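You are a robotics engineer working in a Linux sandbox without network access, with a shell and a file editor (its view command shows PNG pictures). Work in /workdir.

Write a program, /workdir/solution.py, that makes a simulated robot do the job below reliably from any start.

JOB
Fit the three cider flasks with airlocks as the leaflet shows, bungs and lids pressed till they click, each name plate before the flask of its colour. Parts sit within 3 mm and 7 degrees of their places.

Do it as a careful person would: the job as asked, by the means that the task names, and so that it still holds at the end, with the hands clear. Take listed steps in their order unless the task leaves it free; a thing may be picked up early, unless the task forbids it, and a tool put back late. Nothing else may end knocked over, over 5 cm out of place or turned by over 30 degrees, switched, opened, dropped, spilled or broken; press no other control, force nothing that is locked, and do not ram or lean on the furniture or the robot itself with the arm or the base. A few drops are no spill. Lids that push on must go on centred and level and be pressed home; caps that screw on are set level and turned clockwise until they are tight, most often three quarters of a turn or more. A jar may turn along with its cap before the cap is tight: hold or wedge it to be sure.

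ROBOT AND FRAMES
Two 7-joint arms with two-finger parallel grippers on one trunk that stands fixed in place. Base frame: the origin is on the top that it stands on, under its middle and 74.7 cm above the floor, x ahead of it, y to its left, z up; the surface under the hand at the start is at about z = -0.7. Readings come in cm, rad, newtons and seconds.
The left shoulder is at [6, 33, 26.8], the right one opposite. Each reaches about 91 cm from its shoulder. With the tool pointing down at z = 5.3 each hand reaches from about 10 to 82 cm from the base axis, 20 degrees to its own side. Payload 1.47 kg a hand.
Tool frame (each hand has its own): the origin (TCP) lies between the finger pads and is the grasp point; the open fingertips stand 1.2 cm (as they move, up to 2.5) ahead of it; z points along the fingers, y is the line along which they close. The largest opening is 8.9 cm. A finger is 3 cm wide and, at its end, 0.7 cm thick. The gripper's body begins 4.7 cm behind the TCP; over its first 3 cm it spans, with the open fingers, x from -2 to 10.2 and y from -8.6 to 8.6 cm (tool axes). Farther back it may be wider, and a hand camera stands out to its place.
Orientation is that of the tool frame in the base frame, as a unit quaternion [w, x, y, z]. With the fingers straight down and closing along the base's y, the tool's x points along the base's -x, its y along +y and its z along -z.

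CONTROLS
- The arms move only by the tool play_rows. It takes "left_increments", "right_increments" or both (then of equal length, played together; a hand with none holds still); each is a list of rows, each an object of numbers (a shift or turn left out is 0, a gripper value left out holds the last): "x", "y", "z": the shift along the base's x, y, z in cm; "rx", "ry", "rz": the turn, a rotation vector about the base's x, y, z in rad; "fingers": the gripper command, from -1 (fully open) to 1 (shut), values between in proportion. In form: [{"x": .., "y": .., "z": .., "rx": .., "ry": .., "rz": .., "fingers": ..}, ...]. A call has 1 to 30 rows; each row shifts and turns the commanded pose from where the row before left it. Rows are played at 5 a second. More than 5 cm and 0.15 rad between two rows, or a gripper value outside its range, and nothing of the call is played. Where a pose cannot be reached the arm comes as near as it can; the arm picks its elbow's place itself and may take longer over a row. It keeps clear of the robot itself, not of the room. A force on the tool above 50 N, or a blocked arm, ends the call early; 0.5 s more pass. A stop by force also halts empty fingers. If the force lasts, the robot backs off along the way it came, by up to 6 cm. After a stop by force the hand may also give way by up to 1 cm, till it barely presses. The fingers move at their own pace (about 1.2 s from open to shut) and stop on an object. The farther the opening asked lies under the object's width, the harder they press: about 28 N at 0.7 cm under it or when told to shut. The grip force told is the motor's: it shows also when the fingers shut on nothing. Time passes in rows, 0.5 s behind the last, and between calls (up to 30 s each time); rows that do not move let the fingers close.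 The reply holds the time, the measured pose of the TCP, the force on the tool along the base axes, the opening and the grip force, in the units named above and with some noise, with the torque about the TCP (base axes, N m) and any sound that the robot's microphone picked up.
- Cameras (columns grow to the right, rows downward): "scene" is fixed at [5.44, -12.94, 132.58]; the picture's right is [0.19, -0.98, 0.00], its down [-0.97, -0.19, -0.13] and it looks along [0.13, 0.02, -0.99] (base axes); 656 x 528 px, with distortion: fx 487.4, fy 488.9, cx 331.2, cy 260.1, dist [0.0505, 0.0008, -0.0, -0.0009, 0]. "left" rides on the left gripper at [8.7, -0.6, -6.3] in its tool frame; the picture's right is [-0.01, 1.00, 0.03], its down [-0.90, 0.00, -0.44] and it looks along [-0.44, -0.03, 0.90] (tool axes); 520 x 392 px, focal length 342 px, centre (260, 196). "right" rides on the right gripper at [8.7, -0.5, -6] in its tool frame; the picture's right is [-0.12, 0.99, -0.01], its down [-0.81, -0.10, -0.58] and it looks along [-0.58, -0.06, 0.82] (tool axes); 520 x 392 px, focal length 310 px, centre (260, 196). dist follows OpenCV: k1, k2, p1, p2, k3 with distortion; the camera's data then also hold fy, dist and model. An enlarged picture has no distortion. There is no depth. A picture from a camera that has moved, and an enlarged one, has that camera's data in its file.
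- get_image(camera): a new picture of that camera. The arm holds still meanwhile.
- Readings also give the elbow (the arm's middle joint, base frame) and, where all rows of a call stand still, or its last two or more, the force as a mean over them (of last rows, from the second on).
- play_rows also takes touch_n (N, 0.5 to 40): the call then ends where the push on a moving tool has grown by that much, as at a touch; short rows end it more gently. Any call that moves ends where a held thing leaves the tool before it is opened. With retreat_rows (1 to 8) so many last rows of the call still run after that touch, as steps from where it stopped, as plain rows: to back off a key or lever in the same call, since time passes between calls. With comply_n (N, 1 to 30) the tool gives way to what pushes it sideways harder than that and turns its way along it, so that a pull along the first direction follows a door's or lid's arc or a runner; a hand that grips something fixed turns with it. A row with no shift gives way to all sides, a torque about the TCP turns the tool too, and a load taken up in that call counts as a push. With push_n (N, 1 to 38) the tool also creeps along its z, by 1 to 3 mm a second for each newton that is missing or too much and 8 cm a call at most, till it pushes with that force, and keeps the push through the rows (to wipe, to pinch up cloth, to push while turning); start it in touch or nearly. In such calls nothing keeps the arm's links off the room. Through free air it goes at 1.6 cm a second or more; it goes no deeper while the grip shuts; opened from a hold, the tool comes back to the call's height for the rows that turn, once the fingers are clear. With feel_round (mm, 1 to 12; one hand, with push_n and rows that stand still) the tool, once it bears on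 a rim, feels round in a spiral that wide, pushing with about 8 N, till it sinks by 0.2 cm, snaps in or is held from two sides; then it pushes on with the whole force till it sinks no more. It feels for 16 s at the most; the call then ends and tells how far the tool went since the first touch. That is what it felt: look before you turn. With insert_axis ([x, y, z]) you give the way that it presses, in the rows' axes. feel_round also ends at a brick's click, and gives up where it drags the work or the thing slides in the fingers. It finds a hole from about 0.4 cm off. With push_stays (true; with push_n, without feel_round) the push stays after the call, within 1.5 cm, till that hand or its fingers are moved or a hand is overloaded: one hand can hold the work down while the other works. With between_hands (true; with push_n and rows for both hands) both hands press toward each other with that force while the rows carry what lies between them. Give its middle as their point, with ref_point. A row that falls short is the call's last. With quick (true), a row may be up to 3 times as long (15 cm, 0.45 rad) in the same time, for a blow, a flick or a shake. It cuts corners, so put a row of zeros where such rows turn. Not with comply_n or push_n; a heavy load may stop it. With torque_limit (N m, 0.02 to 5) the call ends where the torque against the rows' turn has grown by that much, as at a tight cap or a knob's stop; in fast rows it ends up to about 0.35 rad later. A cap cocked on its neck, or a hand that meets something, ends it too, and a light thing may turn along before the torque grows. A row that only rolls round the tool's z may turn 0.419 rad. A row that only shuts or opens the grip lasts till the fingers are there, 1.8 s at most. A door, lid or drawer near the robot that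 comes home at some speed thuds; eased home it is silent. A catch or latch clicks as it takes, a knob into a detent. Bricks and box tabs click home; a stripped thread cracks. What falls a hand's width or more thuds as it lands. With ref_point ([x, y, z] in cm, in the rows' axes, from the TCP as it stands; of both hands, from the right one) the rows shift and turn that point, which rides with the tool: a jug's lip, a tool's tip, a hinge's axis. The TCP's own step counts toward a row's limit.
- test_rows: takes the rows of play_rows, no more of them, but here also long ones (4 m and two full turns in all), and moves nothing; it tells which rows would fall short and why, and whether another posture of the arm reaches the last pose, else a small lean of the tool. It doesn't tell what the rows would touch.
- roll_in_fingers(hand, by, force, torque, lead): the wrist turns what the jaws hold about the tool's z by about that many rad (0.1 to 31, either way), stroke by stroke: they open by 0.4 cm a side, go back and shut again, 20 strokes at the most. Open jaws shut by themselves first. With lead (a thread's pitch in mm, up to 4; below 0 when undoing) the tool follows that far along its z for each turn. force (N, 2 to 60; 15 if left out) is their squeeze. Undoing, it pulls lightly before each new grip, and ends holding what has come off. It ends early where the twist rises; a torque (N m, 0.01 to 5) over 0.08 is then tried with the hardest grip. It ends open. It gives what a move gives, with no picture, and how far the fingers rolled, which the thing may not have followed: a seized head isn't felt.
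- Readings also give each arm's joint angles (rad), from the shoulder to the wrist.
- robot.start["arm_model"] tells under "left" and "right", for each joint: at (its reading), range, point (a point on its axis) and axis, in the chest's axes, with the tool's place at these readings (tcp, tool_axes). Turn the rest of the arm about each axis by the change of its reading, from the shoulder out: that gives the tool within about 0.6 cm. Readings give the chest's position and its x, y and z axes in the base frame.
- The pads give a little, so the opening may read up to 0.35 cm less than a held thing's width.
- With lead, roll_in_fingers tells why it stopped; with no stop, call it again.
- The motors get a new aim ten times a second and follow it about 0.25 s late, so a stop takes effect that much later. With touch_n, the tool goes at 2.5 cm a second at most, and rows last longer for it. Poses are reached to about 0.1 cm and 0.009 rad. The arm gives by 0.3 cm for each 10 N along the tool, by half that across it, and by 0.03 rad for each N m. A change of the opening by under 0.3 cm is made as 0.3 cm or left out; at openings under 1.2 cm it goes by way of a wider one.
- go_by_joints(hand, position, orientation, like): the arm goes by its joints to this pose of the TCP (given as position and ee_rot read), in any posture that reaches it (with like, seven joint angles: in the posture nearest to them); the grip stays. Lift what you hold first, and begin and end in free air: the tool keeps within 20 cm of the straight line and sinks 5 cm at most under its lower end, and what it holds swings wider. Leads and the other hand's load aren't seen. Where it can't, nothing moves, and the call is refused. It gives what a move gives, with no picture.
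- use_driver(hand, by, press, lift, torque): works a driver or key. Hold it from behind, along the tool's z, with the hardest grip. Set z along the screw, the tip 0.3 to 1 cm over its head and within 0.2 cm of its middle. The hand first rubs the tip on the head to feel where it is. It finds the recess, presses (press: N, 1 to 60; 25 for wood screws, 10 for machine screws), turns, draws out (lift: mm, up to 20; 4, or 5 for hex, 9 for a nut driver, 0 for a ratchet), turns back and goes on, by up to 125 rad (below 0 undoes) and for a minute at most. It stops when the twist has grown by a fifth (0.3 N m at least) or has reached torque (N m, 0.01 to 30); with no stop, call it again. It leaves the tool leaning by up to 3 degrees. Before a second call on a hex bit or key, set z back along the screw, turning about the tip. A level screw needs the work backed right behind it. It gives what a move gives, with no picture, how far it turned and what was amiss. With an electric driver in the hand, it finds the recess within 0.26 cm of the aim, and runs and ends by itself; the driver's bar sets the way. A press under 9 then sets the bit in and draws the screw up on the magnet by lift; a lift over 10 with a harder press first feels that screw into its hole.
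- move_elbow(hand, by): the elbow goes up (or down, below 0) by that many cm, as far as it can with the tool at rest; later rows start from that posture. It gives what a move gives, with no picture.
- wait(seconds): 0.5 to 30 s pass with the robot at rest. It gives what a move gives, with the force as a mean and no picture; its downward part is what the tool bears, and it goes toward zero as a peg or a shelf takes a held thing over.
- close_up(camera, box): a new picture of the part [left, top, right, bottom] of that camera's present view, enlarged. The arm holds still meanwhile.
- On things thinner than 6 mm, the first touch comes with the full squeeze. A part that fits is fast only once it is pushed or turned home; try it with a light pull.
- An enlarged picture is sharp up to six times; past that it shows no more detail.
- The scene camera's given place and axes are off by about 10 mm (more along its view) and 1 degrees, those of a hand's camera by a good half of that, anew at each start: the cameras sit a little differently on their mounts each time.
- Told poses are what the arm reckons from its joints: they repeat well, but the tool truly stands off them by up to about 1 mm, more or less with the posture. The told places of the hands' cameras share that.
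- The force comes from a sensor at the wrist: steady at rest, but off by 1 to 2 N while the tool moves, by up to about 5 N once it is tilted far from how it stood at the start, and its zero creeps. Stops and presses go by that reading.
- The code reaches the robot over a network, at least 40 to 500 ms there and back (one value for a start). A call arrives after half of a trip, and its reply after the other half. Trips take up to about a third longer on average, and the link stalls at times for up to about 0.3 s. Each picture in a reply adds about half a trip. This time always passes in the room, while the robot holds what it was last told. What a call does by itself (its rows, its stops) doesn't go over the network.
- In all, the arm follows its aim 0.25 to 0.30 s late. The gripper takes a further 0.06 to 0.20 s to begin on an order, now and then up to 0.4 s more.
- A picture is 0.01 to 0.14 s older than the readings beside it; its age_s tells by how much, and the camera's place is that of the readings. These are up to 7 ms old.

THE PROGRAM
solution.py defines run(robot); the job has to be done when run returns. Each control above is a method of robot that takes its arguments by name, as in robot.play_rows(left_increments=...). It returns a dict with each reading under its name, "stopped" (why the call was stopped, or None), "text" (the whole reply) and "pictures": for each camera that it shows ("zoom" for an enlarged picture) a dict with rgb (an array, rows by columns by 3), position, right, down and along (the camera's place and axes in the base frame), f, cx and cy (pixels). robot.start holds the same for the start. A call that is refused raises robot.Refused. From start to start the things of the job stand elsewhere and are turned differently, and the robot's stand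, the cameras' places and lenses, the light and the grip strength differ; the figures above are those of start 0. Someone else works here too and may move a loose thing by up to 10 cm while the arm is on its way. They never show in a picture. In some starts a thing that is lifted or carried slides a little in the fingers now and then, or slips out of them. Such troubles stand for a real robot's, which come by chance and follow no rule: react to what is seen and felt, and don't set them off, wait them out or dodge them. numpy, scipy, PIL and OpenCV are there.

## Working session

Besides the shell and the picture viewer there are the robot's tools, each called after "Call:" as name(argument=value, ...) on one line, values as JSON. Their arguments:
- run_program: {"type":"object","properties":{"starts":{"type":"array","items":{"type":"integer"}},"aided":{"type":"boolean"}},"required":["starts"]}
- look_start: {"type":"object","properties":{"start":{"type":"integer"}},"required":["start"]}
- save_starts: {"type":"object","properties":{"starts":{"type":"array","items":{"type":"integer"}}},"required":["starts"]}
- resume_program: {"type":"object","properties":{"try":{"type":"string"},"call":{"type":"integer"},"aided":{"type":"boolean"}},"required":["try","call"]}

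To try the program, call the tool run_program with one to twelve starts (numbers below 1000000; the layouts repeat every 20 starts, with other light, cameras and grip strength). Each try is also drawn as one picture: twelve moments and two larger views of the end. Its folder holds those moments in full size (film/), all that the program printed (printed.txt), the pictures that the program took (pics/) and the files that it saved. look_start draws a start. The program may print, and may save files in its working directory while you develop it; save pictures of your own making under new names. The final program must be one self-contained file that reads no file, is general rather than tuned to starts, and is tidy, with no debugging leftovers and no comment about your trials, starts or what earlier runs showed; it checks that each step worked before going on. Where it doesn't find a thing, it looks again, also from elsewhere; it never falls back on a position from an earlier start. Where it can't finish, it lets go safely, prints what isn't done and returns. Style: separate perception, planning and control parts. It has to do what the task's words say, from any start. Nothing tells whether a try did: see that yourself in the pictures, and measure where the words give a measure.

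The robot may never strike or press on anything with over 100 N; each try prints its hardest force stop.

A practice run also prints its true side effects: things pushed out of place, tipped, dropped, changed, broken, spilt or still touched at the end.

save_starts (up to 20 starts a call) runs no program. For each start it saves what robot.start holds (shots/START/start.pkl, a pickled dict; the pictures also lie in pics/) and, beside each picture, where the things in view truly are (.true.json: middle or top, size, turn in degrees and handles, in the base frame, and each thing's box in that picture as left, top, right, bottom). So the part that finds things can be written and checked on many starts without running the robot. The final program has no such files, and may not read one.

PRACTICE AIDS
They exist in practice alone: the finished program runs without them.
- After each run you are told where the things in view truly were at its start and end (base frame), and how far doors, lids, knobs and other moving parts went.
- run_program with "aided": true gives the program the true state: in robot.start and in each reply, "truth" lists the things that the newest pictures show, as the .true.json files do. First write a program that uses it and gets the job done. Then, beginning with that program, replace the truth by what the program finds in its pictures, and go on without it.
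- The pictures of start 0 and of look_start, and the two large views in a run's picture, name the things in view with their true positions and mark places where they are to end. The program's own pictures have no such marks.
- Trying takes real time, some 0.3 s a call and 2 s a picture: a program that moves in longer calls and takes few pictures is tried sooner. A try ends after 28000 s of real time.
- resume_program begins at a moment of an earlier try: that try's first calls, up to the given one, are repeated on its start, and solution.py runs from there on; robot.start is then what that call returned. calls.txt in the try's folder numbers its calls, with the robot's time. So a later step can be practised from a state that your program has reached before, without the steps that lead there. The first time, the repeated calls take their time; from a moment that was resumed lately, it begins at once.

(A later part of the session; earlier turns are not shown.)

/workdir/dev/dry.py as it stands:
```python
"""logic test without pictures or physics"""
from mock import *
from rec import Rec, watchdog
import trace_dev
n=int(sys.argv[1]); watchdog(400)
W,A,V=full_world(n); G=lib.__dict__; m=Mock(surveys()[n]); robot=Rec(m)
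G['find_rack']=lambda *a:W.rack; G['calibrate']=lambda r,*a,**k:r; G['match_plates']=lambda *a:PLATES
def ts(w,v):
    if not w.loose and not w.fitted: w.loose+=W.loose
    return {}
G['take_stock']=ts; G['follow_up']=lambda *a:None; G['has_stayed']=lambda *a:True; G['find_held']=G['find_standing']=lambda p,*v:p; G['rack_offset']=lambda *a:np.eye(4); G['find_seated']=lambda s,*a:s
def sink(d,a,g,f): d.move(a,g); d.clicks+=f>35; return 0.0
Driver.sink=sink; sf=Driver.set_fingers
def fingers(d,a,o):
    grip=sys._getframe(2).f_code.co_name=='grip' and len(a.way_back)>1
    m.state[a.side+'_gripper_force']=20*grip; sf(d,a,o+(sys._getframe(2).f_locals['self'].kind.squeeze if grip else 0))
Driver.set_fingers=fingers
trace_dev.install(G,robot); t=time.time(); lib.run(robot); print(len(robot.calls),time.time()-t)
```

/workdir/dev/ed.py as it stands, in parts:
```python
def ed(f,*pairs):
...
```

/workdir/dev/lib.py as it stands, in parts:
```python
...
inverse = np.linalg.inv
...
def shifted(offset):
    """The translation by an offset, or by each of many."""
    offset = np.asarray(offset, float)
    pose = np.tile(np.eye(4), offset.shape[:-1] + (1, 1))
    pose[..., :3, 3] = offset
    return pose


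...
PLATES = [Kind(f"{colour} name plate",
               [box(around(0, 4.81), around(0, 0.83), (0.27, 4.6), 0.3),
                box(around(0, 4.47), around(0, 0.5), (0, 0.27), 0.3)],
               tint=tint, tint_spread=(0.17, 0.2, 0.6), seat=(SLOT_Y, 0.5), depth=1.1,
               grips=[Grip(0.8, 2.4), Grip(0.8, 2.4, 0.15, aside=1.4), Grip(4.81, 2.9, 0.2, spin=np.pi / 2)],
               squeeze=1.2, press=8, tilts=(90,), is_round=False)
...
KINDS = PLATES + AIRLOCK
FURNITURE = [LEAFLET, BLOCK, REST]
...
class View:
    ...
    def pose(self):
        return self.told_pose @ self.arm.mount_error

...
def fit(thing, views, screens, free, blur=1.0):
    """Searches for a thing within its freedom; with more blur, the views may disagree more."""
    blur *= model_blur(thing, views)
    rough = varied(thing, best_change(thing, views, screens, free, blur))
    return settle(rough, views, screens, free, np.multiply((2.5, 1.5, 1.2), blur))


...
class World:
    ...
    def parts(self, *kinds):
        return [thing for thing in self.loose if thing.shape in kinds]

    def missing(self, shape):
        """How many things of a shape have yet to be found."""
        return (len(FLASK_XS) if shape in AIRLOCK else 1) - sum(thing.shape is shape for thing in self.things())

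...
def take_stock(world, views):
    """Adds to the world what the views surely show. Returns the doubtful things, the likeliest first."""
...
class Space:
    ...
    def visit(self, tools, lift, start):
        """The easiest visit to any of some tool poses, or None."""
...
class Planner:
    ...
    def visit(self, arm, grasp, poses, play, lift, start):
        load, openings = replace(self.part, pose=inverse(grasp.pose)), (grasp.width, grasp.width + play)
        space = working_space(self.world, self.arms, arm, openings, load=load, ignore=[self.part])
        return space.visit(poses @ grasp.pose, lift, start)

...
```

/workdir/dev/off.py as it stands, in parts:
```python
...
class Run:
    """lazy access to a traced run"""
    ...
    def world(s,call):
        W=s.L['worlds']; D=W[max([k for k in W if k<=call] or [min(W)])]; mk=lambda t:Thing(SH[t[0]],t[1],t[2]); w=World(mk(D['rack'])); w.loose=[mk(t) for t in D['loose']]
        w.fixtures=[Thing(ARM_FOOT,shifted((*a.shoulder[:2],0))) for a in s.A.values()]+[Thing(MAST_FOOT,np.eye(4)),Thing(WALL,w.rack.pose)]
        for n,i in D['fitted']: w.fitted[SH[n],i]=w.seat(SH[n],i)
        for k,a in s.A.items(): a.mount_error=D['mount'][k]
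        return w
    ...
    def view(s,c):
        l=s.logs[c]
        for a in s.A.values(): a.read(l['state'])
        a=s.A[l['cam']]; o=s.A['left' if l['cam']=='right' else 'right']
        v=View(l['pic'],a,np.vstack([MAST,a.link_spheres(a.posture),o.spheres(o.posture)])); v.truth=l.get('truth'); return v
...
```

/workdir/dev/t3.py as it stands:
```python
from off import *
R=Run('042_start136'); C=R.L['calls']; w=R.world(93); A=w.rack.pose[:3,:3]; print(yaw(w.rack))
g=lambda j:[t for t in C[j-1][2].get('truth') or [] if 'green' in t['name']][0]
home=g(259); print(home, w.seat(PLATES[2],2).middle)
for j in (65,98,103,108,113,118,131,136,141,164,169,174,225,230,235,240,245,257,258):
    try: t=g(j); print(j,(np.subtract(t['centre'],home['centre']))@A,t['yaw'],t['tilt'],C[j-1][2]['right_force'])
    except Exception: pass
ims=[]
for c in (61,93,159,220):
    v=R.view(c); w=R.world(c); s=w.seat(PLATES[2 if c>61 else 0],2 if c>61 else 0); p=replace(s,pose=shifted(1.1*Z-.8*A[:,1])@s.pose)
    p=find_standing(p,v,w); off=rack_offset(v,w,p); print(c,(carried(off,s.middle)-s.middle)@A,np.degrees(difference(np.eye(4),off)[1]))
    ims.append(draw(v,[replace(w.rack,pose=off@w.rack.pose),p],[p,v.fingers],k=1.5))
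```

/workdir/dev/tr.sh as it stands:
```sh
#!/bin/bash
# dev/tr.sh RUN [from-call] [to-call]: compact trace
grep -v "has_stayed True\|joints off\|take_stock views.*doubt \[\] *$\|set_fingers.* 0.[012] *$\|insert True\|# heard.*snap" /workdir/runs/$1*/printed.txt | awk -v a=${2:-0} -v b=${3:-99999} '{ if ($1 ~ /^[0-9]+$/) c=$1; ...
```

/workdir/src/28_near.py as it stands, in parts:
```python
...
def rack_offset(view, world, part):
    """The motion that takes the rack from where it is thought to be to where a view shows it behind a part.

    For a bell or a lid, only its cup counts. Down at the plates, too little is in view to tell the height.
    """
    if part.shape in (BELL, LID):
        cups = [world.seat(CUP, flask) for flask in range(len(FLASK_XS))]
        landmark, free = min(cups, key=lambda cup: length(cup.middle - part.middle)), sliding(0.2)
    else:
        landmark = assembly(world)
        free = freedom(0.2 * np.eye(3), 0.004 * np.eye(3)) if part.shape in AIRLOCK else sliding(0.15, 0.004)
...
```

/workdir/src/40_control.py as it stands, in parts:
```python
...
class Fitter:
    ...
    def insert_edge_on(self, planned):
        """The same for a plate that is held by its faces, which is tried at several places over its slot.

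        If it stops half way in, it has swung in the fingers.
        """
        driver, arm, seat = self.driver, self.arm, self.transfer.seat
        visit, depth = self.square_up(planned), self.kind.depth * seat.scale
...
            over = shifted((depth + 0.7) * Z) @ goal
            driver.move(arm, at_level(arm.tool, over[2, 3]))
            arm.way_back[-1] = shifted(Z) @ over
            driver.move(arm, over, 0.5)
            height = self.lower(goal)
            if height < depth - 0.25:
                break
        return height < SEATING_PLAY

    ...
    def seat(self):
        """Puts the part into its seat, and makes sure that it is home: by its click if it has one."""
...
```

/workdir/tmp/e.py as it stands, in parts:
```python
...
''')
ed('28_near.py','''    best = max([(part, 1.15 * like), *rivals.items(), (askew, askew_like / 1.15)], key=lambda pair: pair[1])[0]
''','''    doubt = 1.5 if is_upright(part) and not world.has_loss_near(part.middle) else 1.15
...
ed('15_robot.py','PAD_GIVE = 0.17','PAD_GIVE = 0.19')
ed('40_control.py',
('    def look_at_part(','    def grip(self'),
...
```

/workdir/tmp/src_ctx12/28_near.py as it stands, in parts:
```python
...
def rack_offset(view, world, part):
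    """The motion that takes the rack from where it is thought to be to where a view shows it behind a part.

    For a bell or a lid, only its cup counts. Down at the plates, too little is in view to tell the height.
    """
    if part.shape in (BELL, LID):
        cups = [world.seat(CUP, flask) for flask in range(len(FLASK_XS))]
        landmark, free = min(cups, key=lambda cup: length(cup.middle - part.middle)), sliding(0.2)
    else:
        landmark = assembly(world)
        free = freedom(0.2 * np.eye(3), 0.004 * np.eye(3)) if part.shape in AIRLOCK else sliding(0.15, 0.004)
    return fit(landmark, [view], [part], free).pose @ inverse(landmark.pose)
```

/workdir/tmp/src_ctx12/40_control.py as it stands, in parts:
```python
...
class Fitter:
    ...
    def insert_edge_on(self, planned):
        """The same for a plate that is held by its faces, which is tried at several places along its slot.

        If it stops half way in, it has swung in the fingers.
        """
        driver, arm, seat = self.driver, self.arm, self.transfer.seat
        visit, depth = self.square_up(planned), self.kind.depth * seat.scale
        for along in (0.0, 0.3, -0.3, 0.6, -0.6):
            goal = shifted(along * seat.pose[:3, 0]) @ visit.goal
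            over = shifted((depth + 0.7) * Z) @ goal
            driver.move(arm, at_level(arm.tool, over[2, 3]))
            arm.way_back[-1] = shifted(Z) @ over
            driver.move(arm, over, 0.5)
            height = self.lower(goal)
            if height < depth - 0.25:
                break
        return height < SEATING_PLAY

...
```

View /workdir/tmp/a.jpg

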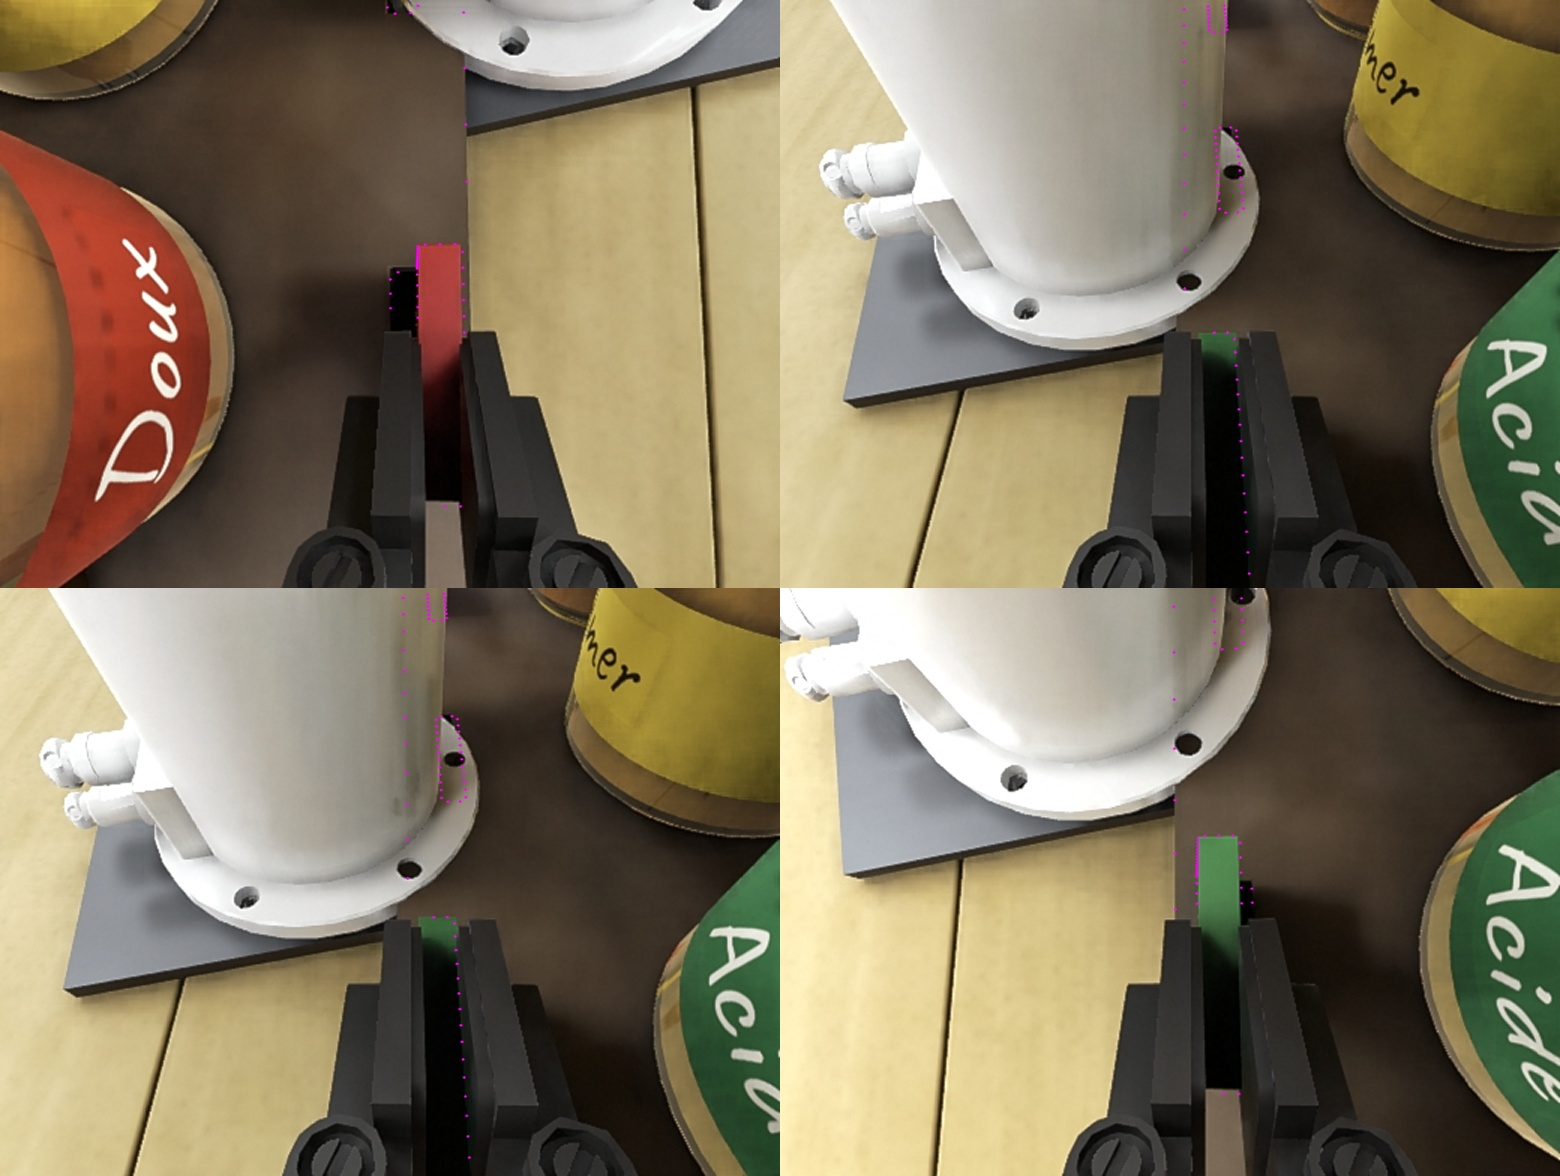

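```bash
cd /workdir/dev; python - <<'E'
from ed import ed
ed('28_near.py','''    return fit(landmark, [view], [part], free).pose @ inverse(landmark.pose)
''','''    return fit(landmark, [view], [part, *world.fixtures], free).pose @ inverse(landmark.pose)
''')
ed('40_control.py','''which is tried at several places along its slot.''','''which is tried at several places over its slot.''',
'''        for along in (0.0, 0.3, -0.3, 0.6, -0.6):
            goal = shifted(along * seat.pose[:3, 0]) @ visit.goal
''','''        for shift in ((0, 0), (0.3, 0), (-0.3, 0), (0, 0.2), (0, -0.2), (0.6, 0), (-0.6, 0)):
            goal = shifted(seat.pose[:3, :2] @ shift) @ visit.goal
''')
E
cd ..; python dev/build.py dev/x_dev.py; cd dev; sed -i 's/^save(ims,2)//' t3.py; python t3.py | tail -4; ./tr.sh 042_start132 75 330 | cut -c1-200
```

```text
2468 lines
61 [-0.06  0.03 -0.  ] [ 0.    0.   -0.23]
93 [-0. -0.  0.] [ 0.  0. -0.]
159 [-0. -0.  0.] [ 0.  0. -0.]
220 [ 0.   -0.15  0.  ] [ 0.    0.   -0.02]
 77 215 sink 6.0 -> 0.11 c0 
 79 219 calibrate [30.64 -25.29 -0.44] 0.945 0.68 
 79 219 ==== right yellow@[22.32 -55.49 2.34]/0 w0.8 tilt 38->38 seat True 
 84 231 follow_up yellow@[22.46 -55.23 2.34]/0 err[-0.04 0.17 -0.06]/0 s0.87 l0.66
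 89 240 set_fingers -0.44 -> 0.76 28.3 
 97 258 sink 4.0 -> -0.00 c0 
 100 262 set_fingers -0.44 -> 0.76 27.6 
 101 262 find_standing moved [0.12 0.25 0.] err[-0.25 -0.12 -0.05]/0 
 101 262 rack_offset [-0.11 -0.04 0.] 
 105 268 sink 4.0 -> -0.02 c0 
 105 268 insert_edge_on True c0 
 106 269 sink 8 -> 0.00 c0 
 110 273 rack_offset [-0.1 -0.03 0.] 
 110 273 find_seated [0.03 0.06 0.]/0 err[-0.07 -0.05 -0.09]/0 
 114 280 look_at [89.61 -79.84 0.56] 
 117 285 look_at [11.49 -97.12 0.56] 
 120 289 look_at [76.65 -21.26 0.56] 
 122 291 look_at [55.98 -85.23 0.56] 
 125 298 look_at [31.81 42.57 0.56] 
 129 305 look_at [-13.55 16.15 0.56] 
 139 328 look_at [-6.21 -17.05 0.56] 
 144 338 look_at [50.2 -12.77 0.56] 
 147 343 look_at [3.95 -53.72 0.56] 
 150 348 look_at [44.94 -63.09 0.56] 
 153 354 look_at [15.72 4.19 0.56] 
 157 363 look_at [61.11 49.04 0.56] 
 160 369 look_at [34.1 -51.15 0.56] 
 163 375 look_at [50.42 -4.53 0.56] 
 167 384 look_at [54.57 23.02 0.56] 
 170 390 look_at [-10.1 0.53 0.56] 
 170 390 ==== None 
 170 390 ==== right green@[16.2 -51.58 2.34]/0 w0.8 tilt 38->38 seat True (4s)
 177 410 follow_up green@[16.32 -51.2 2.34]/0 err[0.02 0.2 -0.06]/0 s0.87 l0.60
 182 419 set_fingers -0.44 -> 0.76 28.4 
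 # refused go_by_joints it found no way there; nothing moved
 # refused go_by_joints it found no way there; nothing moved
 196 443 sink 4.0 -> 0.10 c0 
 199 447 set_fingers -0.44 -> 0.76 27.9 
 200 447 find_standing moved [0.03 0.24 0.] err[0.2 0.11 -0.05]/0 
 200 447 rack_offset [0.23 0.14 -0.] 
 204 453 sink 4.0 -> 0.00 c0 
 204 453 insert_edge_on True c0 
 205 454 sink 8 -> 0.00 c0 
 209 458 rack_offset [0.18 0.07 0.] 
 209 458 find_seated [0.02 0. 0.]/0 err[-0.03 0.06 -0.09]/0 
 212 464 look_at [89.61 -79.84 0.56] 
 215 469 look_at [11.49 -97.12 0.56] 
 218 474 look_at [76.65 -21.26 0.56] 
 222 482 look_at [31.81 42.57 0.56] 
 228 494 look_at [-13.55 16.15 0.56] 
 234 509 look_at [36.47 -71.11 0.56] 
 238 517 look_at [7.03 -12.07 0.56] 
 243 526 look_at [59.53 -8.66 0.56] 
 246 532 look_at [3.52 -51.77 0.56] 
 249 538 look_at [72.69 -77.44 0.56] 
 253 545 look_at [43.93 6.33 0.56] 
 260 565 look_at [-7.94 -9.24 0.56] 
 265 574 look_at [33.45 -57.44 0.56] 
 269 582 look_at [51.98 34.74 0.56] 
 271 585 look_at [55.87 17.16 0.56] 
 276 596 look_at [-9.66 -1.43 0.56] 
 276 596 ==== None 
 276 596 ==== left bung@[38.13 10.57 1.]/0 w3.8 tilt 0->0 seat True 
 283 613 follow_up bung@[38.24 10.49 1.]/0 err[0.04 -0.01 -0.]/0 s1.00 l0.55
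 288 622 set_fingers 2.34 -> 3.36 27.0 
 295 632 find_held moved [0.03 -0.08 0.04] 0.1deg err[0.02 -0.02 -0.07]/0 
 295 632 rack_offset [-0.02 0.09 0.03] 
 298 639 sink 4.0 -> -0.01 c0 
 299 642 sink 28.0 -> -0.57 c1 
 303 648 ==== left bung@[55.18 -8.44 1.]/0 w3.8 tilt 0->0 seat True 
 307 655 follow_up bung@[55.13 -8.42 1.]/0 err[-0.07 -0.02 -0.]/0 s1.00 l0.46
 312 665 set_fingers 2.34 -> 3.40 27.1 
 319 675 find_held moved [0.03 -0.07 0.03] 0.1deg err[-0.03 0.06 -0.12]/0 
 319 675 rack_offset [-0.02 0.15 -0.06] 
 322 680 sink 4.0 -> 0.41 c1 
 323 682 sink 8.0 -> 0.10 c1 
 324 685 sink 28.0 -> -0.63 c2 
 328 691 ==== right bung@[62.39 -30.61 1.]/0 w3.8 tilt 0->0 seat True 
```

```bash
cd /workdir/dev; cat > t1.py <<'E'
from off import *
R=Run('042_start132')
w=R.world(79); w.loose=[]
cs=[2,4,7,9,11,13,18,21,23,25]
V=[R.view(c) for c in cs]
for c in (None,27,29):
    if c: V.append(R.view(c))
    d=take_stock(w,V); print(c,[(s.name,w.missing(s)) for s in KINDS+FURNITURE if w.missing(s)],[(t.shape.name,t.middle) for t in d])
print([(t.shape.name,t.middle) for t in w.parts(*PLATES,*FURNITURE)])
E
timeout 400 python t1.py & (cd ../tmp; timeout 500 python ../dev/dry.py 3 | tail -5); wait; cat par.sh find_test.py
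```

```text
 444    0 set_fingers 1.50 -> 1.50 0 
 446    0 sink 40 -> 0.00 side [-0.02  0.01] clicks 6 
 446    0 press_home None clicks 6 
All three flasks are fitted.
451 20.068115711212158
None [('red name plate', 1), ('yellow name plate', 1)] [('yellow name plate', array([ 22.43, -55.43,   2.33])), ('red name plate', array([ 28.67, -59.43,   2.33])), ('yellow name plate', array([ 39.6 , -39.89,   2.33])), ('yellow name plate', array([ 28.5 , -42.83,   1.45]))]
27 [] [('yellow name plate', array([ 39.6 , -39.89,   2.33])), ('yellow name plate', array([ 28.5 , -42.83,   1.45]))]
29 [] []
[('leaflet', array([59.39, 20.47, 12.5 ])), ('green name plate', array([ 16.23, -51.5 ,   2.33])), ('slotted block', array([ 22.71, -55.52,   0.33])), ('airlock rest', array([25.12,  7.73,  0.88])), ('yellow name plate', array([ 22.42, -55.45,   2.33])), ('red name plate', array([ 28.66, -59.47,   2.33]))]
#!/bin/bash
# dev/par.sh script : runs the script on layouts 0-9 and 10-19 in parallel
export OMP_NUM_THREADS=1 OPENBLAS_NUM_THREADS=1
timeout 560 python "$@" 0 1 2 3 4 5 6 7 8 9 > /workdir/tmp/p1.txt 2>&1 &
timeout 560 python "$@" 10 11 12 13 14 15 16 17 18 19 > /workdir/tmp/p2.txt 2>&1; wait; cat /workdir/tmp/p1.txt /workdir/tmp/p2.txt
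from off import *
ims=[];labs=[]
for n in map(int,sys.argv[1:]):
    w,A,V=true_world(n); true=w.loose; w.loose=[]; t0=time.time(); out=[]
    def show(p,l):
        b=best_views(p,V,w)
        if b: ims.append(crop(b[0],p,[p],130)); labs.append(f'{n} {p.shape.name[:4]} {l} v{len(b)}')
        return len(b)
    w.fixtures=[t for t in w.fixtures if t.shape not in (BLOCK,)]; ALL=find_parts(KINDS,V,w)
    for k in KINDS:
        F=[(p,l) for p,l in ALL.items() if p.shape is k]; o=[]; T=[t for t in true if t.shape is k]; hit=set()
        for p,sc in F:
            t=min(T,key=lambda t:length(t.middle-p.middle)); e=length(t.middle-p.middle); ang=np.degrees(np.arccos(np.clip(t.pose[:3,2]@p.pose[:3,2],-1,1))); ang=ang if is_upright(t) else min(ang,180-ang)
            if e<3:
                if t not in hit:
                    o.append(f'{sc*100:.0f}'+(f'(e{e:.1f})' if e>.6 else '')+(f'(a{ang:.0f})' if ang>15 else ''))
                    if sc<.35 or e>1 or ang>15: show(p,o[-1])
                hit.add(t)
            elif sc>.27:
                o.append(f'X{sc*100:.0f}')
                if sc>.3: show(p,o[-1])
        out.append(' '.join(o+[f'MISS{show(t,"MISS")}' for t in T if t not in hit]))
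    print(n,' | '.join(out),'%.0fs'%(time.time()-t0),flush=True)
pickle.dump((ims,labs),open(f'/workdir/tmp/ims{sys.argv[1]}.pkl','wb'))
```

Call:
run_program(starts=[123,124,126,127], aided=true)

```text
start 123: the program ran to its end; ended at 716 s after 461 calls; force stops 0; side effects: none; picture: runs/043_start123/film.png
truly, at the start (base frame, cm): airlock cup middle [9.4, 4.9, 3.6], turned 150.0 degrees; airlock bell middle [46.5, 4.6, 1.6], turned 153.0 degrees; red name plate middle [15.3, -76.7, 2.7], turned 73.0 degrees; airlock cup middle [42.5, -27.6, 3.6], turned 42.0 degrees; airlock bell middle [46.6, -15.1, 1.6], turned 132.0 degrees; yellow name plate middle [17.5, -69.6, 2.7], turned 73.0 degrees; airlock cup middle [37.2, 3.6, 1.8], turned -94.0 degrees; airlock bell middle [19.3, 8.9, 1.6], turned 164.0 degrees; green name plate middle [19.6, -62.4, 2.7], turned -109.0 degrees; rubber bung middle [44.8, -36.3, 1.3], turned -66.0 degrees; airlock lid middle [50.1, 12.5, 1.1], turned -168.0 degrees; rubber bung middle [46.1, -45.2, 1.3], turned 66.0 degrees; airlock lid middle [41.1, -1.5, 1.1], turned -128.0 degrees; rubber bung middle [34.3, -68.4, 1.3], turned 104.0 degrees; airlock lid middle [41.1, -59.1, 1.1], turned 13.0 degrees; slotted block middle [17.5, -69.6, 0.6], turned -107.0 degrees
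truly, at the end (base frame, cm): airlock cup middle [29.9, -21.2, 19.6], turned 84.0 degrees; red name plate middle [20.5, -20.3, 2.6], turned 84.0 degrees; airlock cup middle [27.6, -45.1, 19.6], turned 4.0 degrees; yellow name plate middle [19.4, -32.2, 2.6], turned -96.0 degrees; airlock cup middle [28.8, -33.2, 19.6], turned 130.0 degrees; green name plate middle [18.2, -44.2, 2.6], turned -95.0 degrees; rubber bung middle [28.8, -33.2, 16.9], turned -11.0 degrees; airlock lid middle [28.8, -33.2, 23.4], turned 138.0 degrees; rubber bung middle [29.9, -21.2, 16.9], turned 107.0 degrees; airlock lid middle [29.9, -21.2, 23.4], turned -140.0 degrees; rubber bung middle [27.6, -45.1, 16.9], turned 128.0 degrees; airlock lid middle [27.6, -45.1, 23.4], turned 22.0 degrees

 376  585 rack_offset [ 0.02 -0.03  0.  ] 
 378  588 centre [-0.    0.01  0.  ] 
 378  588 insert True clicks 3 
 379  589 set_fingers 4.81 -> 4.83 0.0 
 381  591 set_fingers 1.50 -> 1.50 0.2 
  # heard 383 snap
 383  597 sink 40 -> 0.03 side [ 0.05 -0.15] clicks 4 
 383  597 press_home None clicks 4 
 387  601 next_transfer ======== left lid@[41.21 -1.41  1.1 ]/0 w4.1 tilt 0->0 seat True 
 388  603 set_fingers 5.41 -> 5.42 0.1 
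 391  608 follow_up lid@[41.17 -1.56  1.1 ]/0 err[ 0.07 -0.06  0.  ]/0 share 1.00 like 0.50 losses 0 
 393  612 has_stayed False 
Setback: the lid has been moved.
  # joints off 396 left [-0.34 -0.02  0.03  1.31 -0.    1.72 -0.13] [ 0.13 -0.03 -0.43  1.31 -0.01  1.72 -0.13] None
 400  627 look_at [41.17 -1.56  1.91] [('right', array([57.3 ,  6.35, 43.44]))] 
 402  630 look_at [41.17 -1.56  1.91] [('right', array([35.18, 14.27, 43.88]))] 
 402  630 take_stock views 2 missing [] doubt [] (5s)
 402  630 next_transfer ======== right lid@[51.08 -0.63  1.1 ]/0 w4.1 tilt 0->0 seat True 
 403  637 set_fingers 5.41 -> 5.42 0.1 
 406  642 follow_up lid@[51.1  -0.56  1.1 ]/0 err[-0.    0.04  0.  ]/0 share 1.00 like 0.54 losses 1 
 408  646 has_stayed True 
 411  650 set_fingers 2.61 -> 3.95 27.7 
 418  659 find_held moved [-0.04  0.    0.22] 0.1deg err[-0.01  0.   -0.14]/0 
 418  659 rack_offset [-0.04  0.1  -0.  ] 
 420  660 find_held moved [-0.01  0.    0.01] 0.0deg err[ 0.08  0.   -0.25]/0 
 420  660 rack_offset [-0.02  0.08 -0.  ] 
 423  663 centre [ 0.01  0.03 -0.05] 
 423  663 insert True clicks 4 
 424  665 set_fingers 4.81 -> 4.79 0.2 
 426  667 set_fingers 1.50 -> 1.47 0.0 
  # heard 428 snap
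 428  671 sink 40 -> 0.04 side [0.24 0.1 ] clicks 5 
 428  671 press_home None clicks 5 
 432  675 next_transfer ======== right lid@[ 41.17 -59.09   1.1 ]/0 w4.1 tilt 0->0 seat True 
 433  677 set_fingers 5.41 -> 5.39 0.0 
 436  681 follow_up lid@[ 41.18 -59.05   1.1 ]/0 err[0.08 0.05 0.  ]/0 share 1.00 like 0.51 losses 1 
 438  686 has_stayed True 
 441  689 set_fingers 2.61 -> 4.23 27.6 
 448  698 find_held moved [-0.05  0.    0.25] 0.1deg err[-0.05 -0.03 -0.21]/0 
 448  698 rack_offset [-0.   -0.12  0.  ] 
 451  701 centre [-0.01 -0.02  0.02] 
 451  701 insert True clicks 5 
 452  703 set_fingers 4.93 -> 4.93 0.1 
 454  705 set_fingers 1.50 -> 1.50 0.0 
  # heard 456 snap
 456  710 sink 40 -> 0.04 side [ 0.07 -0.03] clicks 6 
 456  710 press_home None clicks 6 
All three flasks are fitted.
  # calls 461 pics 71 sim 716 robot wall 754 own 81

start 124: the program ran to its end; ended at 842 s after 542 calls; force stops 0; side effects: none; picture: runs/043_start124/film.png
truly, at the start (base frame, cm): airlock cup middle [47.2, -5.6, 3.4], turned 6.0 degrees; airlock bell middle [44.7, 19.4, 1.3], turned 87.0 degrees; red name plate middle [34.4, -62.8, 2.4], turned 96.0 degrees; airlock cup middle [47.6, 2.7, 3.4], turned -165.0 degrees; airlock bell middle [27.1, -59.7, 1.3], turned -77.0 degrees; yellow name plate middle [35.5, -70.6, 2.4], turned 98.0 degrees; airlock cup middle [15.3, 3.7, 3.4], turned 36.0 degrees; airlock bell middle [20.5, 13.1, 1.3], turned 114.0 degrees; green name plate middle [36.6, -78.4, 2.4], turned -82.0 degrees; rubber bung middle [48.4, -16.2, 1.0], turned -119.0 degrees; airlock lid middle [46.9, -22.3, 0.7], turned -31.0 degrees; rubber bung middle [49.8, -47.7, 1.0], turned 174.0 degrees; airlock lid middle [34.8,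 23.7, 0.7], turned -149.0 degrees; rubber bung middle [52.1, -64.2, 1.0], turned -92.0 degrees; airlock lid middle [54.8, -25.3, 0.7], turned 96.0 degrees; airlock rest middle [31.3, 8.3, 0.9], turned -76.0 degrees
truly, at the end (base frame, cm): airlock cup middle [37.0, -41.0, 20.3], turned -35.0 degrees; red name plate middle [25.7, -16.0, 2.3], turned -88.0 degrees; airlock cup middle [35.7, -15.6, 20.3], turned 167.0 degrees; yellow name plate middle [26.5, -28.7, 2.3], turned 93.0 degrees; airlock cup middle [36.4, -28.2, 20.3], turned -37.0 degrees; green name plate middle [27.0, -41.4, 2.3], turned 93.0 degrees; rubber bung middle [36.4, -28.3, 17.5], turned -132.0 degrees; airlock lid middle [35.7, -15.6, 24.3], turned -13.0 degrees; rubber bung middle [35.7, -15.6, 17.5], turned -138.0 degrees; airlock lid middle [36.4, -28.2, 24.3], turned 152.0 degrees; rubber bung middle [37.0, -41.0, 17.5], turned -74.0 degrees; airlock lid middle [37.0, -41.0, 24.3], turned 62.0 degrees
e
 440  693 look_at [34.54 23.74  1.48] [('left', array([48.13, 32.36, 44.85]))] 
 442  696 look_at [34.54 23.74  1.48] [('left', array([25.36, 41.03, 43.49]))] 
 442  696 take_stock views 2 missing [] doubt [lid@[75.1  36.95  1.82]/107] (3s)
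 442  696 next_transfer ======== right lid@[33.2  30.31  0.74]/0 w4.3 tilt 0->0 seat True 
 443  701 set_fingers 5.65 -> 5.59 0.0 
  # joints off 444 left [-1.4  -0.1   0.    1.    0.    1.89  0.  ] [-1.26 -0.09 -0.12  0.99 -0.02  1.9   0.01] None
 448  714 follow_up lid@[32.76 30.17  0.74]/0 err[-0.24 -0.03  0.04]/0 share 1.00 like 0.59 losses 1 
 450  718 has_stayed True 
 453  723 set_fingers 2.85 -> 4.23 28.2 
 460  733 find_held moved [ 0.05 -0.12  0.05] 0.1deg err[-0.15  0.09 -0.08]/0 
 460  733 rack_offset [-0.11  0.06  0.  ] 
 463  738 centre [0.02 0.01 0.01] 
 463  738 insert True clicks 3 
 464  739 set_fingers 5.05 -> 5.08 0.1 
 466  742 set_fingers 1.50 -> 1.48 0.2 
  # heard 468 snap
 468  746 sink 40 -> -0.04 side [ 0.09 -0.03] clicks 4 
 468  746 press_home None clicks 4 
 472  750 next_transfer ======== right lid@[ 46.69 -22.04   0.74]/0 w4.3 tilt 15->15 seat True 
 473  754 set_fingers 5.65 -> 5.64 0.1 
 476  757 follow_up lid@[ 46.79 -22.08   0.74]/0 err[-0.11  0.22  0.04]/0 share 1.00 like 0.47 losses 1 
 478  762 has_stayed True 
 481  766 set_fingers 2.85 -> 4.28 28.3 
 488  774 find_held moved [-0.03 -0.13  0.04] 0.1deg err[-0.13  0.11 -0.03]/0 
 488  774 rack_offset [-0.13  0.04  0.  ] 
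 498  783 centre [ 0.04 -0.02 -0.03] 
 498  783 insert True clicks 4 
 499  785 set_fingers 5.05 -> 5.08 0.1 
 501  787 set_fingers 1.50 -> 1.48 0.1 
  # heard 503 snap
 503  792 sink 40 -> -0.01 side [0.27 0.14] clicks 5 
 503  792 press_home None clicks 5 
 507  796 next_transfer ======== right lid@[ 54.68 -25.06   0.74]/0 w4.3 tilt 0->0 seat True 
 508  798 set_fingers 5.65 -> 5.68 0.1 
 511  801 follow_up lid@[ 54.71 -25.08   0.74]/0 err[-0.09  0.22  0.04]/0 share 1.00 like 0.45 losses 1 
 513  806 has_stayed True 
 516  810 set_fingers 2.85 -> 4.20 27.5 
 523  818 find_held moved [ 0.13 -0.12  0.09] 0.1deg err[-0.01  0.25 -0.04]/0 
 523  818 rack_offset [0.03 0.   0.  ] 
 532  827 centre [-0.01  0.04  0.  ] 
 532  827 insert True clicks 5 
 533  828 set_fingers 5.05 -> 5.03 0.0 
 535  831 set_fingers 1.50 -> 1.51 0.0 
  # heard 537 snap
 537  835 sink 40 -> -0.01 side [ 0.09 -0.05] clicks 6 
 537  835 press_home None clicks 6 
All three flasks are fitted.
  # calls 542 pics 72 sim 842 robot wall 858 own 120

start 126: the program ran to its end; ended at 876 s after 455 calls; force stops 0; side effects: none; picture: runs/043_start126/film.png
truly, at the start (base frame, cm): airlock cup middle [52.0, 15.4, 3.4], turned 28.0 degrees; airlock bell middle [9.7, -4.5, 1.4], turned 102.0 degrees; red name plate middle [39.0, -57.2, 2.4], turned 87.0 degrees; airlock cup middle [18.2, -16.3, 3.4], turned 9.0 degrees; airlock bell middle [23.2, -65.4, 1.4], turned -43.0 degrees; yellow name plate middle [38.6, -64.5, 2.4], turned -93.0 degrees; airlock cup middle [42.9, 3.8, 3.4], turned 71.0 degrees; airlock bell middle [32.5, 26.9, 1.4], turned 178.0 degrees; green name plate middle [38.2, -71.8, 2.4], turned -93.0 degrees; rubber bung middle [52.1, -47.4, 1.1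], turned -86.0 degrees; airlock lid middle [47.9, -4.5, 0.9], turned -71.0 degrees; rubber bung middle [49.8, -59.6, 1.1], turned 72.0 degrees; airlock lid middle [57.5, -18.3, 0.9], turned -110.0 degrees; rubber bung middle [36.1, 10.3, 1.1], turned -135.0 degrees; airlock lid middle [58.1, -64.8, 0.9], turned 150.0 degrees; airlock rest middle [29.2, 10.0, 2.3], turned -83.0 degrees
truly, at the end (base frame, cm): airlock cup middle [38.0, -24.2, 19.0], turned -10.0 degrees; red name plate middle [27.4, -13.7, 2.3], turned -83.0 degrees; airlock cup middle [39.5, -35.9, 19.0], turned 31.0 degrees; airlock bell middle [39.4, -35.8, 21.2], turned 11.0 degrees; yellow name plate middle [28.8, -25.4, 2.3], turned 98.0 degrees; airlock cup middle [36.5, -12.5, 19.0], turned 50.0 degrees; green name plate middle [30.3, -37.0, 2.3], turned 97.0 degrees; rubber bung middle [36.5, -12.6, 16.3], turned -31.0 degrees; airlock lid middle [38.0, -24.2, 22.6], turned -93.0 degrees; rubber bung middle [39.4, -35.8, 16.3], turned 97.0 degrees; airlock lid middle [36.5, -12.5, 22.6], turned -81.0 degrees; rubber bung middle [37.9, -24.2, 16.3], turned -174.0 degrees; airlock lid middle [39.5, -35.9, 22.6], turned 171.0 degrees
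02 -> 3.00 0.0 
 361  720 rack_offset [-0.16 -0.14 -0.  ] 
 361  720 find_seated [ 0.02  0.04 -0.  ]/0 err[ 0.1   0.14 -0.08]/0 
 362  722 next_transfer ======== right lid@[48.08 -4.6   0.84]/0 w4.0 tilt 0->0 seat True 
 363  724 set_fingers 5.31 -> 5.32 0.1 
  # joints off 364 right [0.59 0.11 0.   1.55 0.   1.48 1.9 ] [ 0.45  0.11  0.15  1.56 -0.02  1.48  1.91] None
 366  730 follow_up lid@[47.87 -4.69  0.84]/0 err[-0.03 -0.19 -0.06]/0 share 1.00 like 0.44 losses 0 
 368  735 has_stayed True 
 371  740 set_fingers 2.51 -> 4.12 28.0 
 378  751 find_held moved [-0.04  0.06  0.11] 0.1deg err[-0.07 -0.09 -0.14]/0 
 378  751 rack_offset [-0.14 -0.16 -0.  ] 
 383  758 centre [-0.02 -0.01 -0.04] 
 383  758 insert True clicks 3 
 384  760 set_fingers 4.82 -> 4.81 0.1 
 386  762 set_fingers 1.50 -> 1.52 0.0 
  # heard 388 snap
 388  768 sink 40 -> -0.03 side [0.05 0.03] clicks 4 
 388  768 press_home None clicks 4 
 392  772 next_transfer ======== right lid@[ 57.6  -18.38   0.84]/0 w4.0 tilt 0->0 seat True 
 393  774 set_fingers 5.31 -> 5.32 0.0 
 396  779 follow_up lid@[ 57.39 -18.48   0.84]/0 err[-0.11 -0.18 -0.06]/0 share 1.00 like 0.46 losses 0 
 398  784 has_stayed True 
 401  789 set_fingers 2.51 -> 3.88 27.8 
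 408  799 find_held moved [-0.04  0.06  0.39] 0.2deg err[-0.08 -0.11 -0.19]/1 
 408  799 rack_offset [-0.06 -0.13 -0.  ] 
 410  801 find_held moved [-0.01  0.    0.01] 0.1deg err[-0.06 -0.14 -0.24]/1 
 410  801 rack_offset [-0.06 -0.12 -0.  ] 
 418  811 centre [-0.04  0.01  0.03] 
 418  811 insert True clicks 4 
 419  813 set_fingers 4.71 -> 4.71 0.0 
 421  816 set_fingers 1.50 -> 1.52 0.0 
  # heard 423 snap
 423  821 sink 40 -> 0.02 side [0.09 0.07] clicks 5 
 423  821 press_home None clicks 5 
 427  826 next_transfer ======== right lid@[ 57.88 -64.63   0.84]/0 w4.0 tilt 0->0 seat True 
 428  828 set_fingers 5.31 -> 5.32 0.1 
 431  834 follow_up lid@[ 57.93 -64.76   0.84]/0 err[-0.17  0.04 -0.06]/0 share 1.00 like 0.53 losses 0 
 433  839 has_stayed True 
 436  844 set_fingers 2.51 -> 4.05 27.5 
 443  854 find_held moved [-0.03  0.06  0.12] 0.1deg err[-0.14 -0.05 -0.12]/1 
 443  854 rack_offset [-0.21 -0.18 -0.  ] 
 445  858 centre [ 0.    0.02 -0.03] 
 445  858 insert True clicks 5 
 446  860 set_fingers 4.75 -> 4.77 0.1 
 448  863 set_fingers 1.50 -> 1.48 0.1 
  # heard 450 snap
 450  868 sink 40 -> -0.04 side [0.17 0.02] clicks 6 
 450  868 press_home None clicks 6 
All three flasks are fitted.
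  # calls 455 pics 67 sim 876 robot wall 876 own 99

start 127: the program ran to its end; ended at 726 s after 453 calls; force stops 0; side effects: none; picture: runs/043_start127/film.png
truly, at the start (base frame, cm): airlock cup middle [36.4, 9.9, 2.8], turned 82.0 degrees; airlock bell middle [14.1, 17.3, 0.8], turned 115.0 degrees; red name plate middle [47.6, -50.6, 1.8], turned 87.0 degrees; airlock cup middle [36.0, 15.4, 1.1], turned 71.0 degrees; airlock bell middle [10.2, -1.9, 0.8], turned 173.0 degrees; yellow name plate middle [47.2, -57.8, 1.8], turned 87.0 degrees; airlock cup middle [49.0, -8.2, 2.8], turned 1.0 degrees; airlock bell middle [27.6, -47.7, 0.8], turned 138.0 degrees; green name plate middle [46.9, -65.1, 1.8], turned 87.0 degrees; rubber bung middle [62.2, -17.5, 0.5], turned -67.0 degrees; airlock lid middle [72.4, -36.7, 0.3], turned 100.0 degrees; rubber bung middle [59.1, -6.9, 0.5], turned 36.0 degrees; airlock lid middle [50.4, 3.5, 0.3], turned -79.0 degrees; rubber bung middle [45.8, 18.0, 0.5], turned 69.0 degrees; airlock lid middle [65.0, -50.8, 0.3], turned -72.0 degrees; airlock rest middle [26.0, 18.4, 0.4], turned -103.0 degrees
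truly, at the end (base frame, cm): airlock cup middle [37.6, -9.2, 18.3], turned 63.0 degrees; airlock bell middle [39.9, -20.6, 20.5], turned 50.0 degrees; red name plate middle [28.6, -11.0, 1.7], turned -79.0 degrees; airlock cup middle [39.8, -20.6, 18.3], turned 16.0 degrees; yellow name plate middle [30.9, -22.4, 1.7], turned -78.0 degrees; airlock cup middle [42.2, -32.0, 18.3], turned -33.0 degrees; airlock bell middle [42.2, -32.2, 20.5], turned -180.0 degrees; green name plate middle [33.2, -33.9, 1.7], turned -79.0 degrees; rubber bung middle [42.2, -32.1, 15.7], turned -86.0 degrees; airlock lid middle [37.6, -9.2, 21.9], turned 147.0 degrees; rubber bung middle [37.5, -9.2, 15.7], turned 49.0 degrees; airlock lid middle [39.8, -20.6, 21.9], turned -93.0 degrees; rubber bung middle [39.9, -20.6, 15.7], turned 37.0 degrees; airlock lid middle [42.2, -32.0, 21.9], turned -62.0 degrees
 3.01 -> 2.99 0.1 
 354  580 rack_offset [ 0.01 -0.22 -0.  ] 
 354  580 find_seated [ 0.04 -0.02 -0.  ]/0 err[ 0.01  0.19 -0.11]/0 
 355  581 next_transfer ======== left lid@[50.46  3.17  0.25]/0 w4.0 tilt 0->0 seat True 
 356  584 set_fingers 5.29 -> 5.27 0.2 
 361  594 follow_up lid@[50.32  3.62  0.25]/0 err[-0.08  0.12 -0.05]/0 share 1.00 like 0.58 losses 0 
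 363  599 has_stayed True 
 366  603 set_fingers 2.49 -> 3.94 28.1 
 373  613 find_held moved [-0.02 -0.08  0.07] 0.1deg err[-0.01  0.21 -0.08]/0 
 373  613 rack_offset [-0.08  0.17 -0.  ] 
 379  619 centre [0.03 0.02 0.  ] 
 379  619 insert True clicks 3 
 380  621 set_fingers 4.69 -> 4.69 0.0 
 382  623 set_fingers 1.50 -> 1.50 0.1 
  # heard 384 snap
 384  628 sink 40 -> 0.06 side [-0.03 -0.05] clicks 4 
 384  628 press_home None clicks 4 
 388  633 next_transfer ======== right lid@[ 72.48 -36.8    0.25]/0 w4.0 tilt 0->0 seat True 
 389  634 set_fingers 5.29 -> 5.27 0.0 
  # joints off 390 left [-0.23  0.05  0.04  1.22 -0.01  1.71  0.08] [-0.09  0.06 -0.1   1.21  0.    1.71  0.08] None
 394  645 follow_up lid@[ 72.43 -36.69   0.25]/0 err[ 0.03  0.01 -0.05]/0 share 1.00 like 0.48 losses 0 
 396  650 has_stayed True 
 399  655 set_fingers 2.49 -> 3.84 27.7 
 406  664 find_held moved [0.02 0.04 0.23] 0.2deg err[ 0.1   0.02 -0.16]/0 
 406  664 rack_offset [ 0.05  0.11 -0.  ] 
 408  665 find_held moved [-0.  0.  0.] 0.1deg err[ 0.06  0.06 -0.23]/0 
 408  665 rack_offset [ 0.04  0.11 -0.  ] 
 414  671 centre [ 0.01  0.02 -0.04] 
 414  671 insert True clicks 4 
 415  672 set_fingers 4.69 -> 4.76 0.0 
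 417  675 set_fingers 1.50 -> 1.56 0.0 
  # heard 419 snap
 419  679 sink 40 -> 0.06 side [ 0.11 -0.02] clicks 5 
 419  679 press_home None clicks 5 
 423  683 next_transfer ======== right lid@[ 65.09 -50.93   0.25]/0 w4.0 tilt 0->0 seat True 
 424  685 set_fingers 5.29 -> 5.30 0.0 
 427  689 follow_up lid@[ 65.06 -50.76   0.25]/0 err[ 0.06  0.04 -0.05]/0 share 1.00 like 0.52 losses 0 
 429  694 has_stayed True 
 432  698 set_fingers 2.49 -> 4.11 27.8 
 439  707 find_held moved [-0.02  0.04  0.24] 0.1deg err[ 0.09 -0.03 -0.2 ]/0 
 439  707 rack_offset [ 0.13 -0.15  0.  ] 
 443  712 centre [-0.01  0.03  0.1 ] 
 443  712 insert True clicks 5 
 444  713 set_fingers 4.78 -> 4.79 0.0 
 446  716 set_fingers 1.50 -> 1.50 0.1 
  # heard 448 snap
 448  720 sink 40 -> 0.13 side [ 0.11 -0.  ] clicks 6 
 448  720 press_home None clicks 6 
All three flasks are fitted.
  # calls 453 pics 65 sim 726 robot wall 760 own 89
```

```bash
cd /workdir/dev; python liddrop.py 043; cat odd.sh; ./odd.sh 043 | cut -c1-200
```

```text
123 379 l s0.96 t+15 w4.22 lid [+0.04 -0.02] 0 fall 0.8 bell [+0.02 -0.10] shift [+0.20 +0.03] 0 end [+0.20 +0.03]
123 424 r s0.96 t +0 w4.13 lid [+0.02 +0.01] 0 fall 0.8 bell [+0.00 +0.00] shift [+0.00 +0.00] 0 end [-0.04 +0.09]
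123 452 r s0.96 t +0 w4.43 lid [-0.00 -0.01] 0 fall 0.9 bell [+0.00 +0.00] shift [-0.08 +0.06] 0 end [-0.02 +0.14]
124 464 r s1.01 t +0 w4.18 lid [+0.04 +0.08] 0 fall 0.8 bell [+0.00 +0.00] shift [+0.00 +0.00] 0 end [-0.14 -0.01]
124 499 r s1.01 t-14 w4.23 lid [+0.01 +0.09] 0 fall 0.7 bell [+0.00 +0.00] shift [+0.00 +0.00] 0 end [-0.08 -0.05]
124 533 r s1.01 t +0 w4.15 lid [-0.03 -0.07] 0 fall 0.8 bell [+0.10 -0.02] shift [+0.00 +0.00] 0 end [+0.10 -0.02]
126 384 r s0.93 t +0 w4.41 lid [+0.08 -0.12] 1 fall 0.8 bell [-0.01 -0.10] shift [+0.00 +0.00] 0 end [-0.01 -0.10]
126 419 r s0.93 t +0 w3.95 lid [+0.04 +0.01] 1 fall 0.9 bell [+0.00 +0.00] shift [-0.20 -0.30] 1 end [-0.11 -0.26]
126 446 r s0.93 t +0 w4.34 lid [-0.01 -0.01] 1 fall 0.8 bell [+0.00 +0.00] shift [+0.00 +0.00] 0 end [-0.05 +0.13]
127 380 l s0.93 t +0 w4.25 lid [+0.03 +0.03] 0 fall 0.7 bell [+0.00 +0.00] shift [+0.00 +0.00] 0 end [+0.07 -0.07]
127 415 r s0.93 t +0 w4.14 lid [+0.05 -0.07] 0 fall 0.7 bell [+0.07 +0.07] shift [+0.00 +0.00] 0 end [+0.00 +0.00]
127 444 r s0.93 t +0 w4.40 lid [-0.02 -0.08] 0 fall 0.9 bell [+0.01 +0.10] shift [+0.00 +0.00] 0 end [+0.01 +0.20]
#!/bin/bash
# dev/odd.sh RUN...: only the unusual lines of traces
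for d in "$@"; do for r in /workdir/runs/$d*; do echo "== $(basename $r)"; /workdir/dev/tr.sh $(basename $r) | grep "Setback\|# \|False\|None *$\|Giving\|Not done\|All three\|Error\|take_stock.*\[(" | grep -v "press_home" | cut -c1-130; done; done
== 043_start123
 22 32 take_stock views 10 missing [('red', 1)] doubt [red@[15.29 -76.79 2.57]/0] (25s)
 # stop 150 stopped in row 10 (right hand): it sank and bears again, or is held from two sides
 # stop 175 stopped in row 10 (right hand): it sank and bears again, or is held from two sides
 # stop 200 stopped in row 10 (right hand): it sank and bears again, or is held from two sides
 393 612 has_stayed False 
Setback: the lid has been moved.
All three flasks are fitted.
 # calls 461 pics 71 sim 716 robot wall 754 own 81
== 043_start124
 24 38 take_stock views 10 missing [('red', 1), ('green', 1)] doubt [red@[34.32 -62.56 2.41]/0 green@[36.61 -78.73 2.41]/0] (53s)
 # refused go_by_joints it found no way there; nothing moved
 # refused go_by_joints it found no way there; nothing moved
 # refused go_by_joints it found no way there; nothing moved
Setback: the right arm has no free way.
 # refused go_by_joints it found no way there; nothing moved
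 434 680 has_stayed False 
Setback: the lid has been moved.
All three flasks are fitted.
 # calls 542 pics 72 sim 842 robot wall 858 own 120
== 043_start126
 24 49 take_stock views 10 missing [('green', 1), ('bung', 1)] doubt [green@[38.25 -72.13 2.27]/0 bung@[35.92 10.31 1.44]/90] (32s
 # stop 57 stopped in row 10 (right hand): it sank and bears again, or is held from two sides
 # stop 165 stopped in row 10 (right hand): it sank and bears again, or is held from two sides
 # stop 190 stopped in row 10 (right hand): it sank and bears again, or is held from two sides
All three flasks are fitted.
 # calls 455 pics 67 sim 876 robot wall 876 own 99
== 043_start127
 # stop 104 stopped in row 10 (right hand): it sank and bears again, or is held from two sides
 # stop 131 stopped in row 10 (right hand): it sank and bears again, or is held from two sides
 # stop 156 stopped in row 10 (right hand): it sank and bears again, or is held from two sides
 # stop 181 stopped in row 10 (right hand): it sank and bears again, or is held from two sides
 # refused go_by_joints it found no way there; nothing moved
 # refused go_by_joints it found no way there; nothing moved
All three flasks are fitted.
 # calls 453 pics 65 sim 726 robot wall 760 own 89
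```

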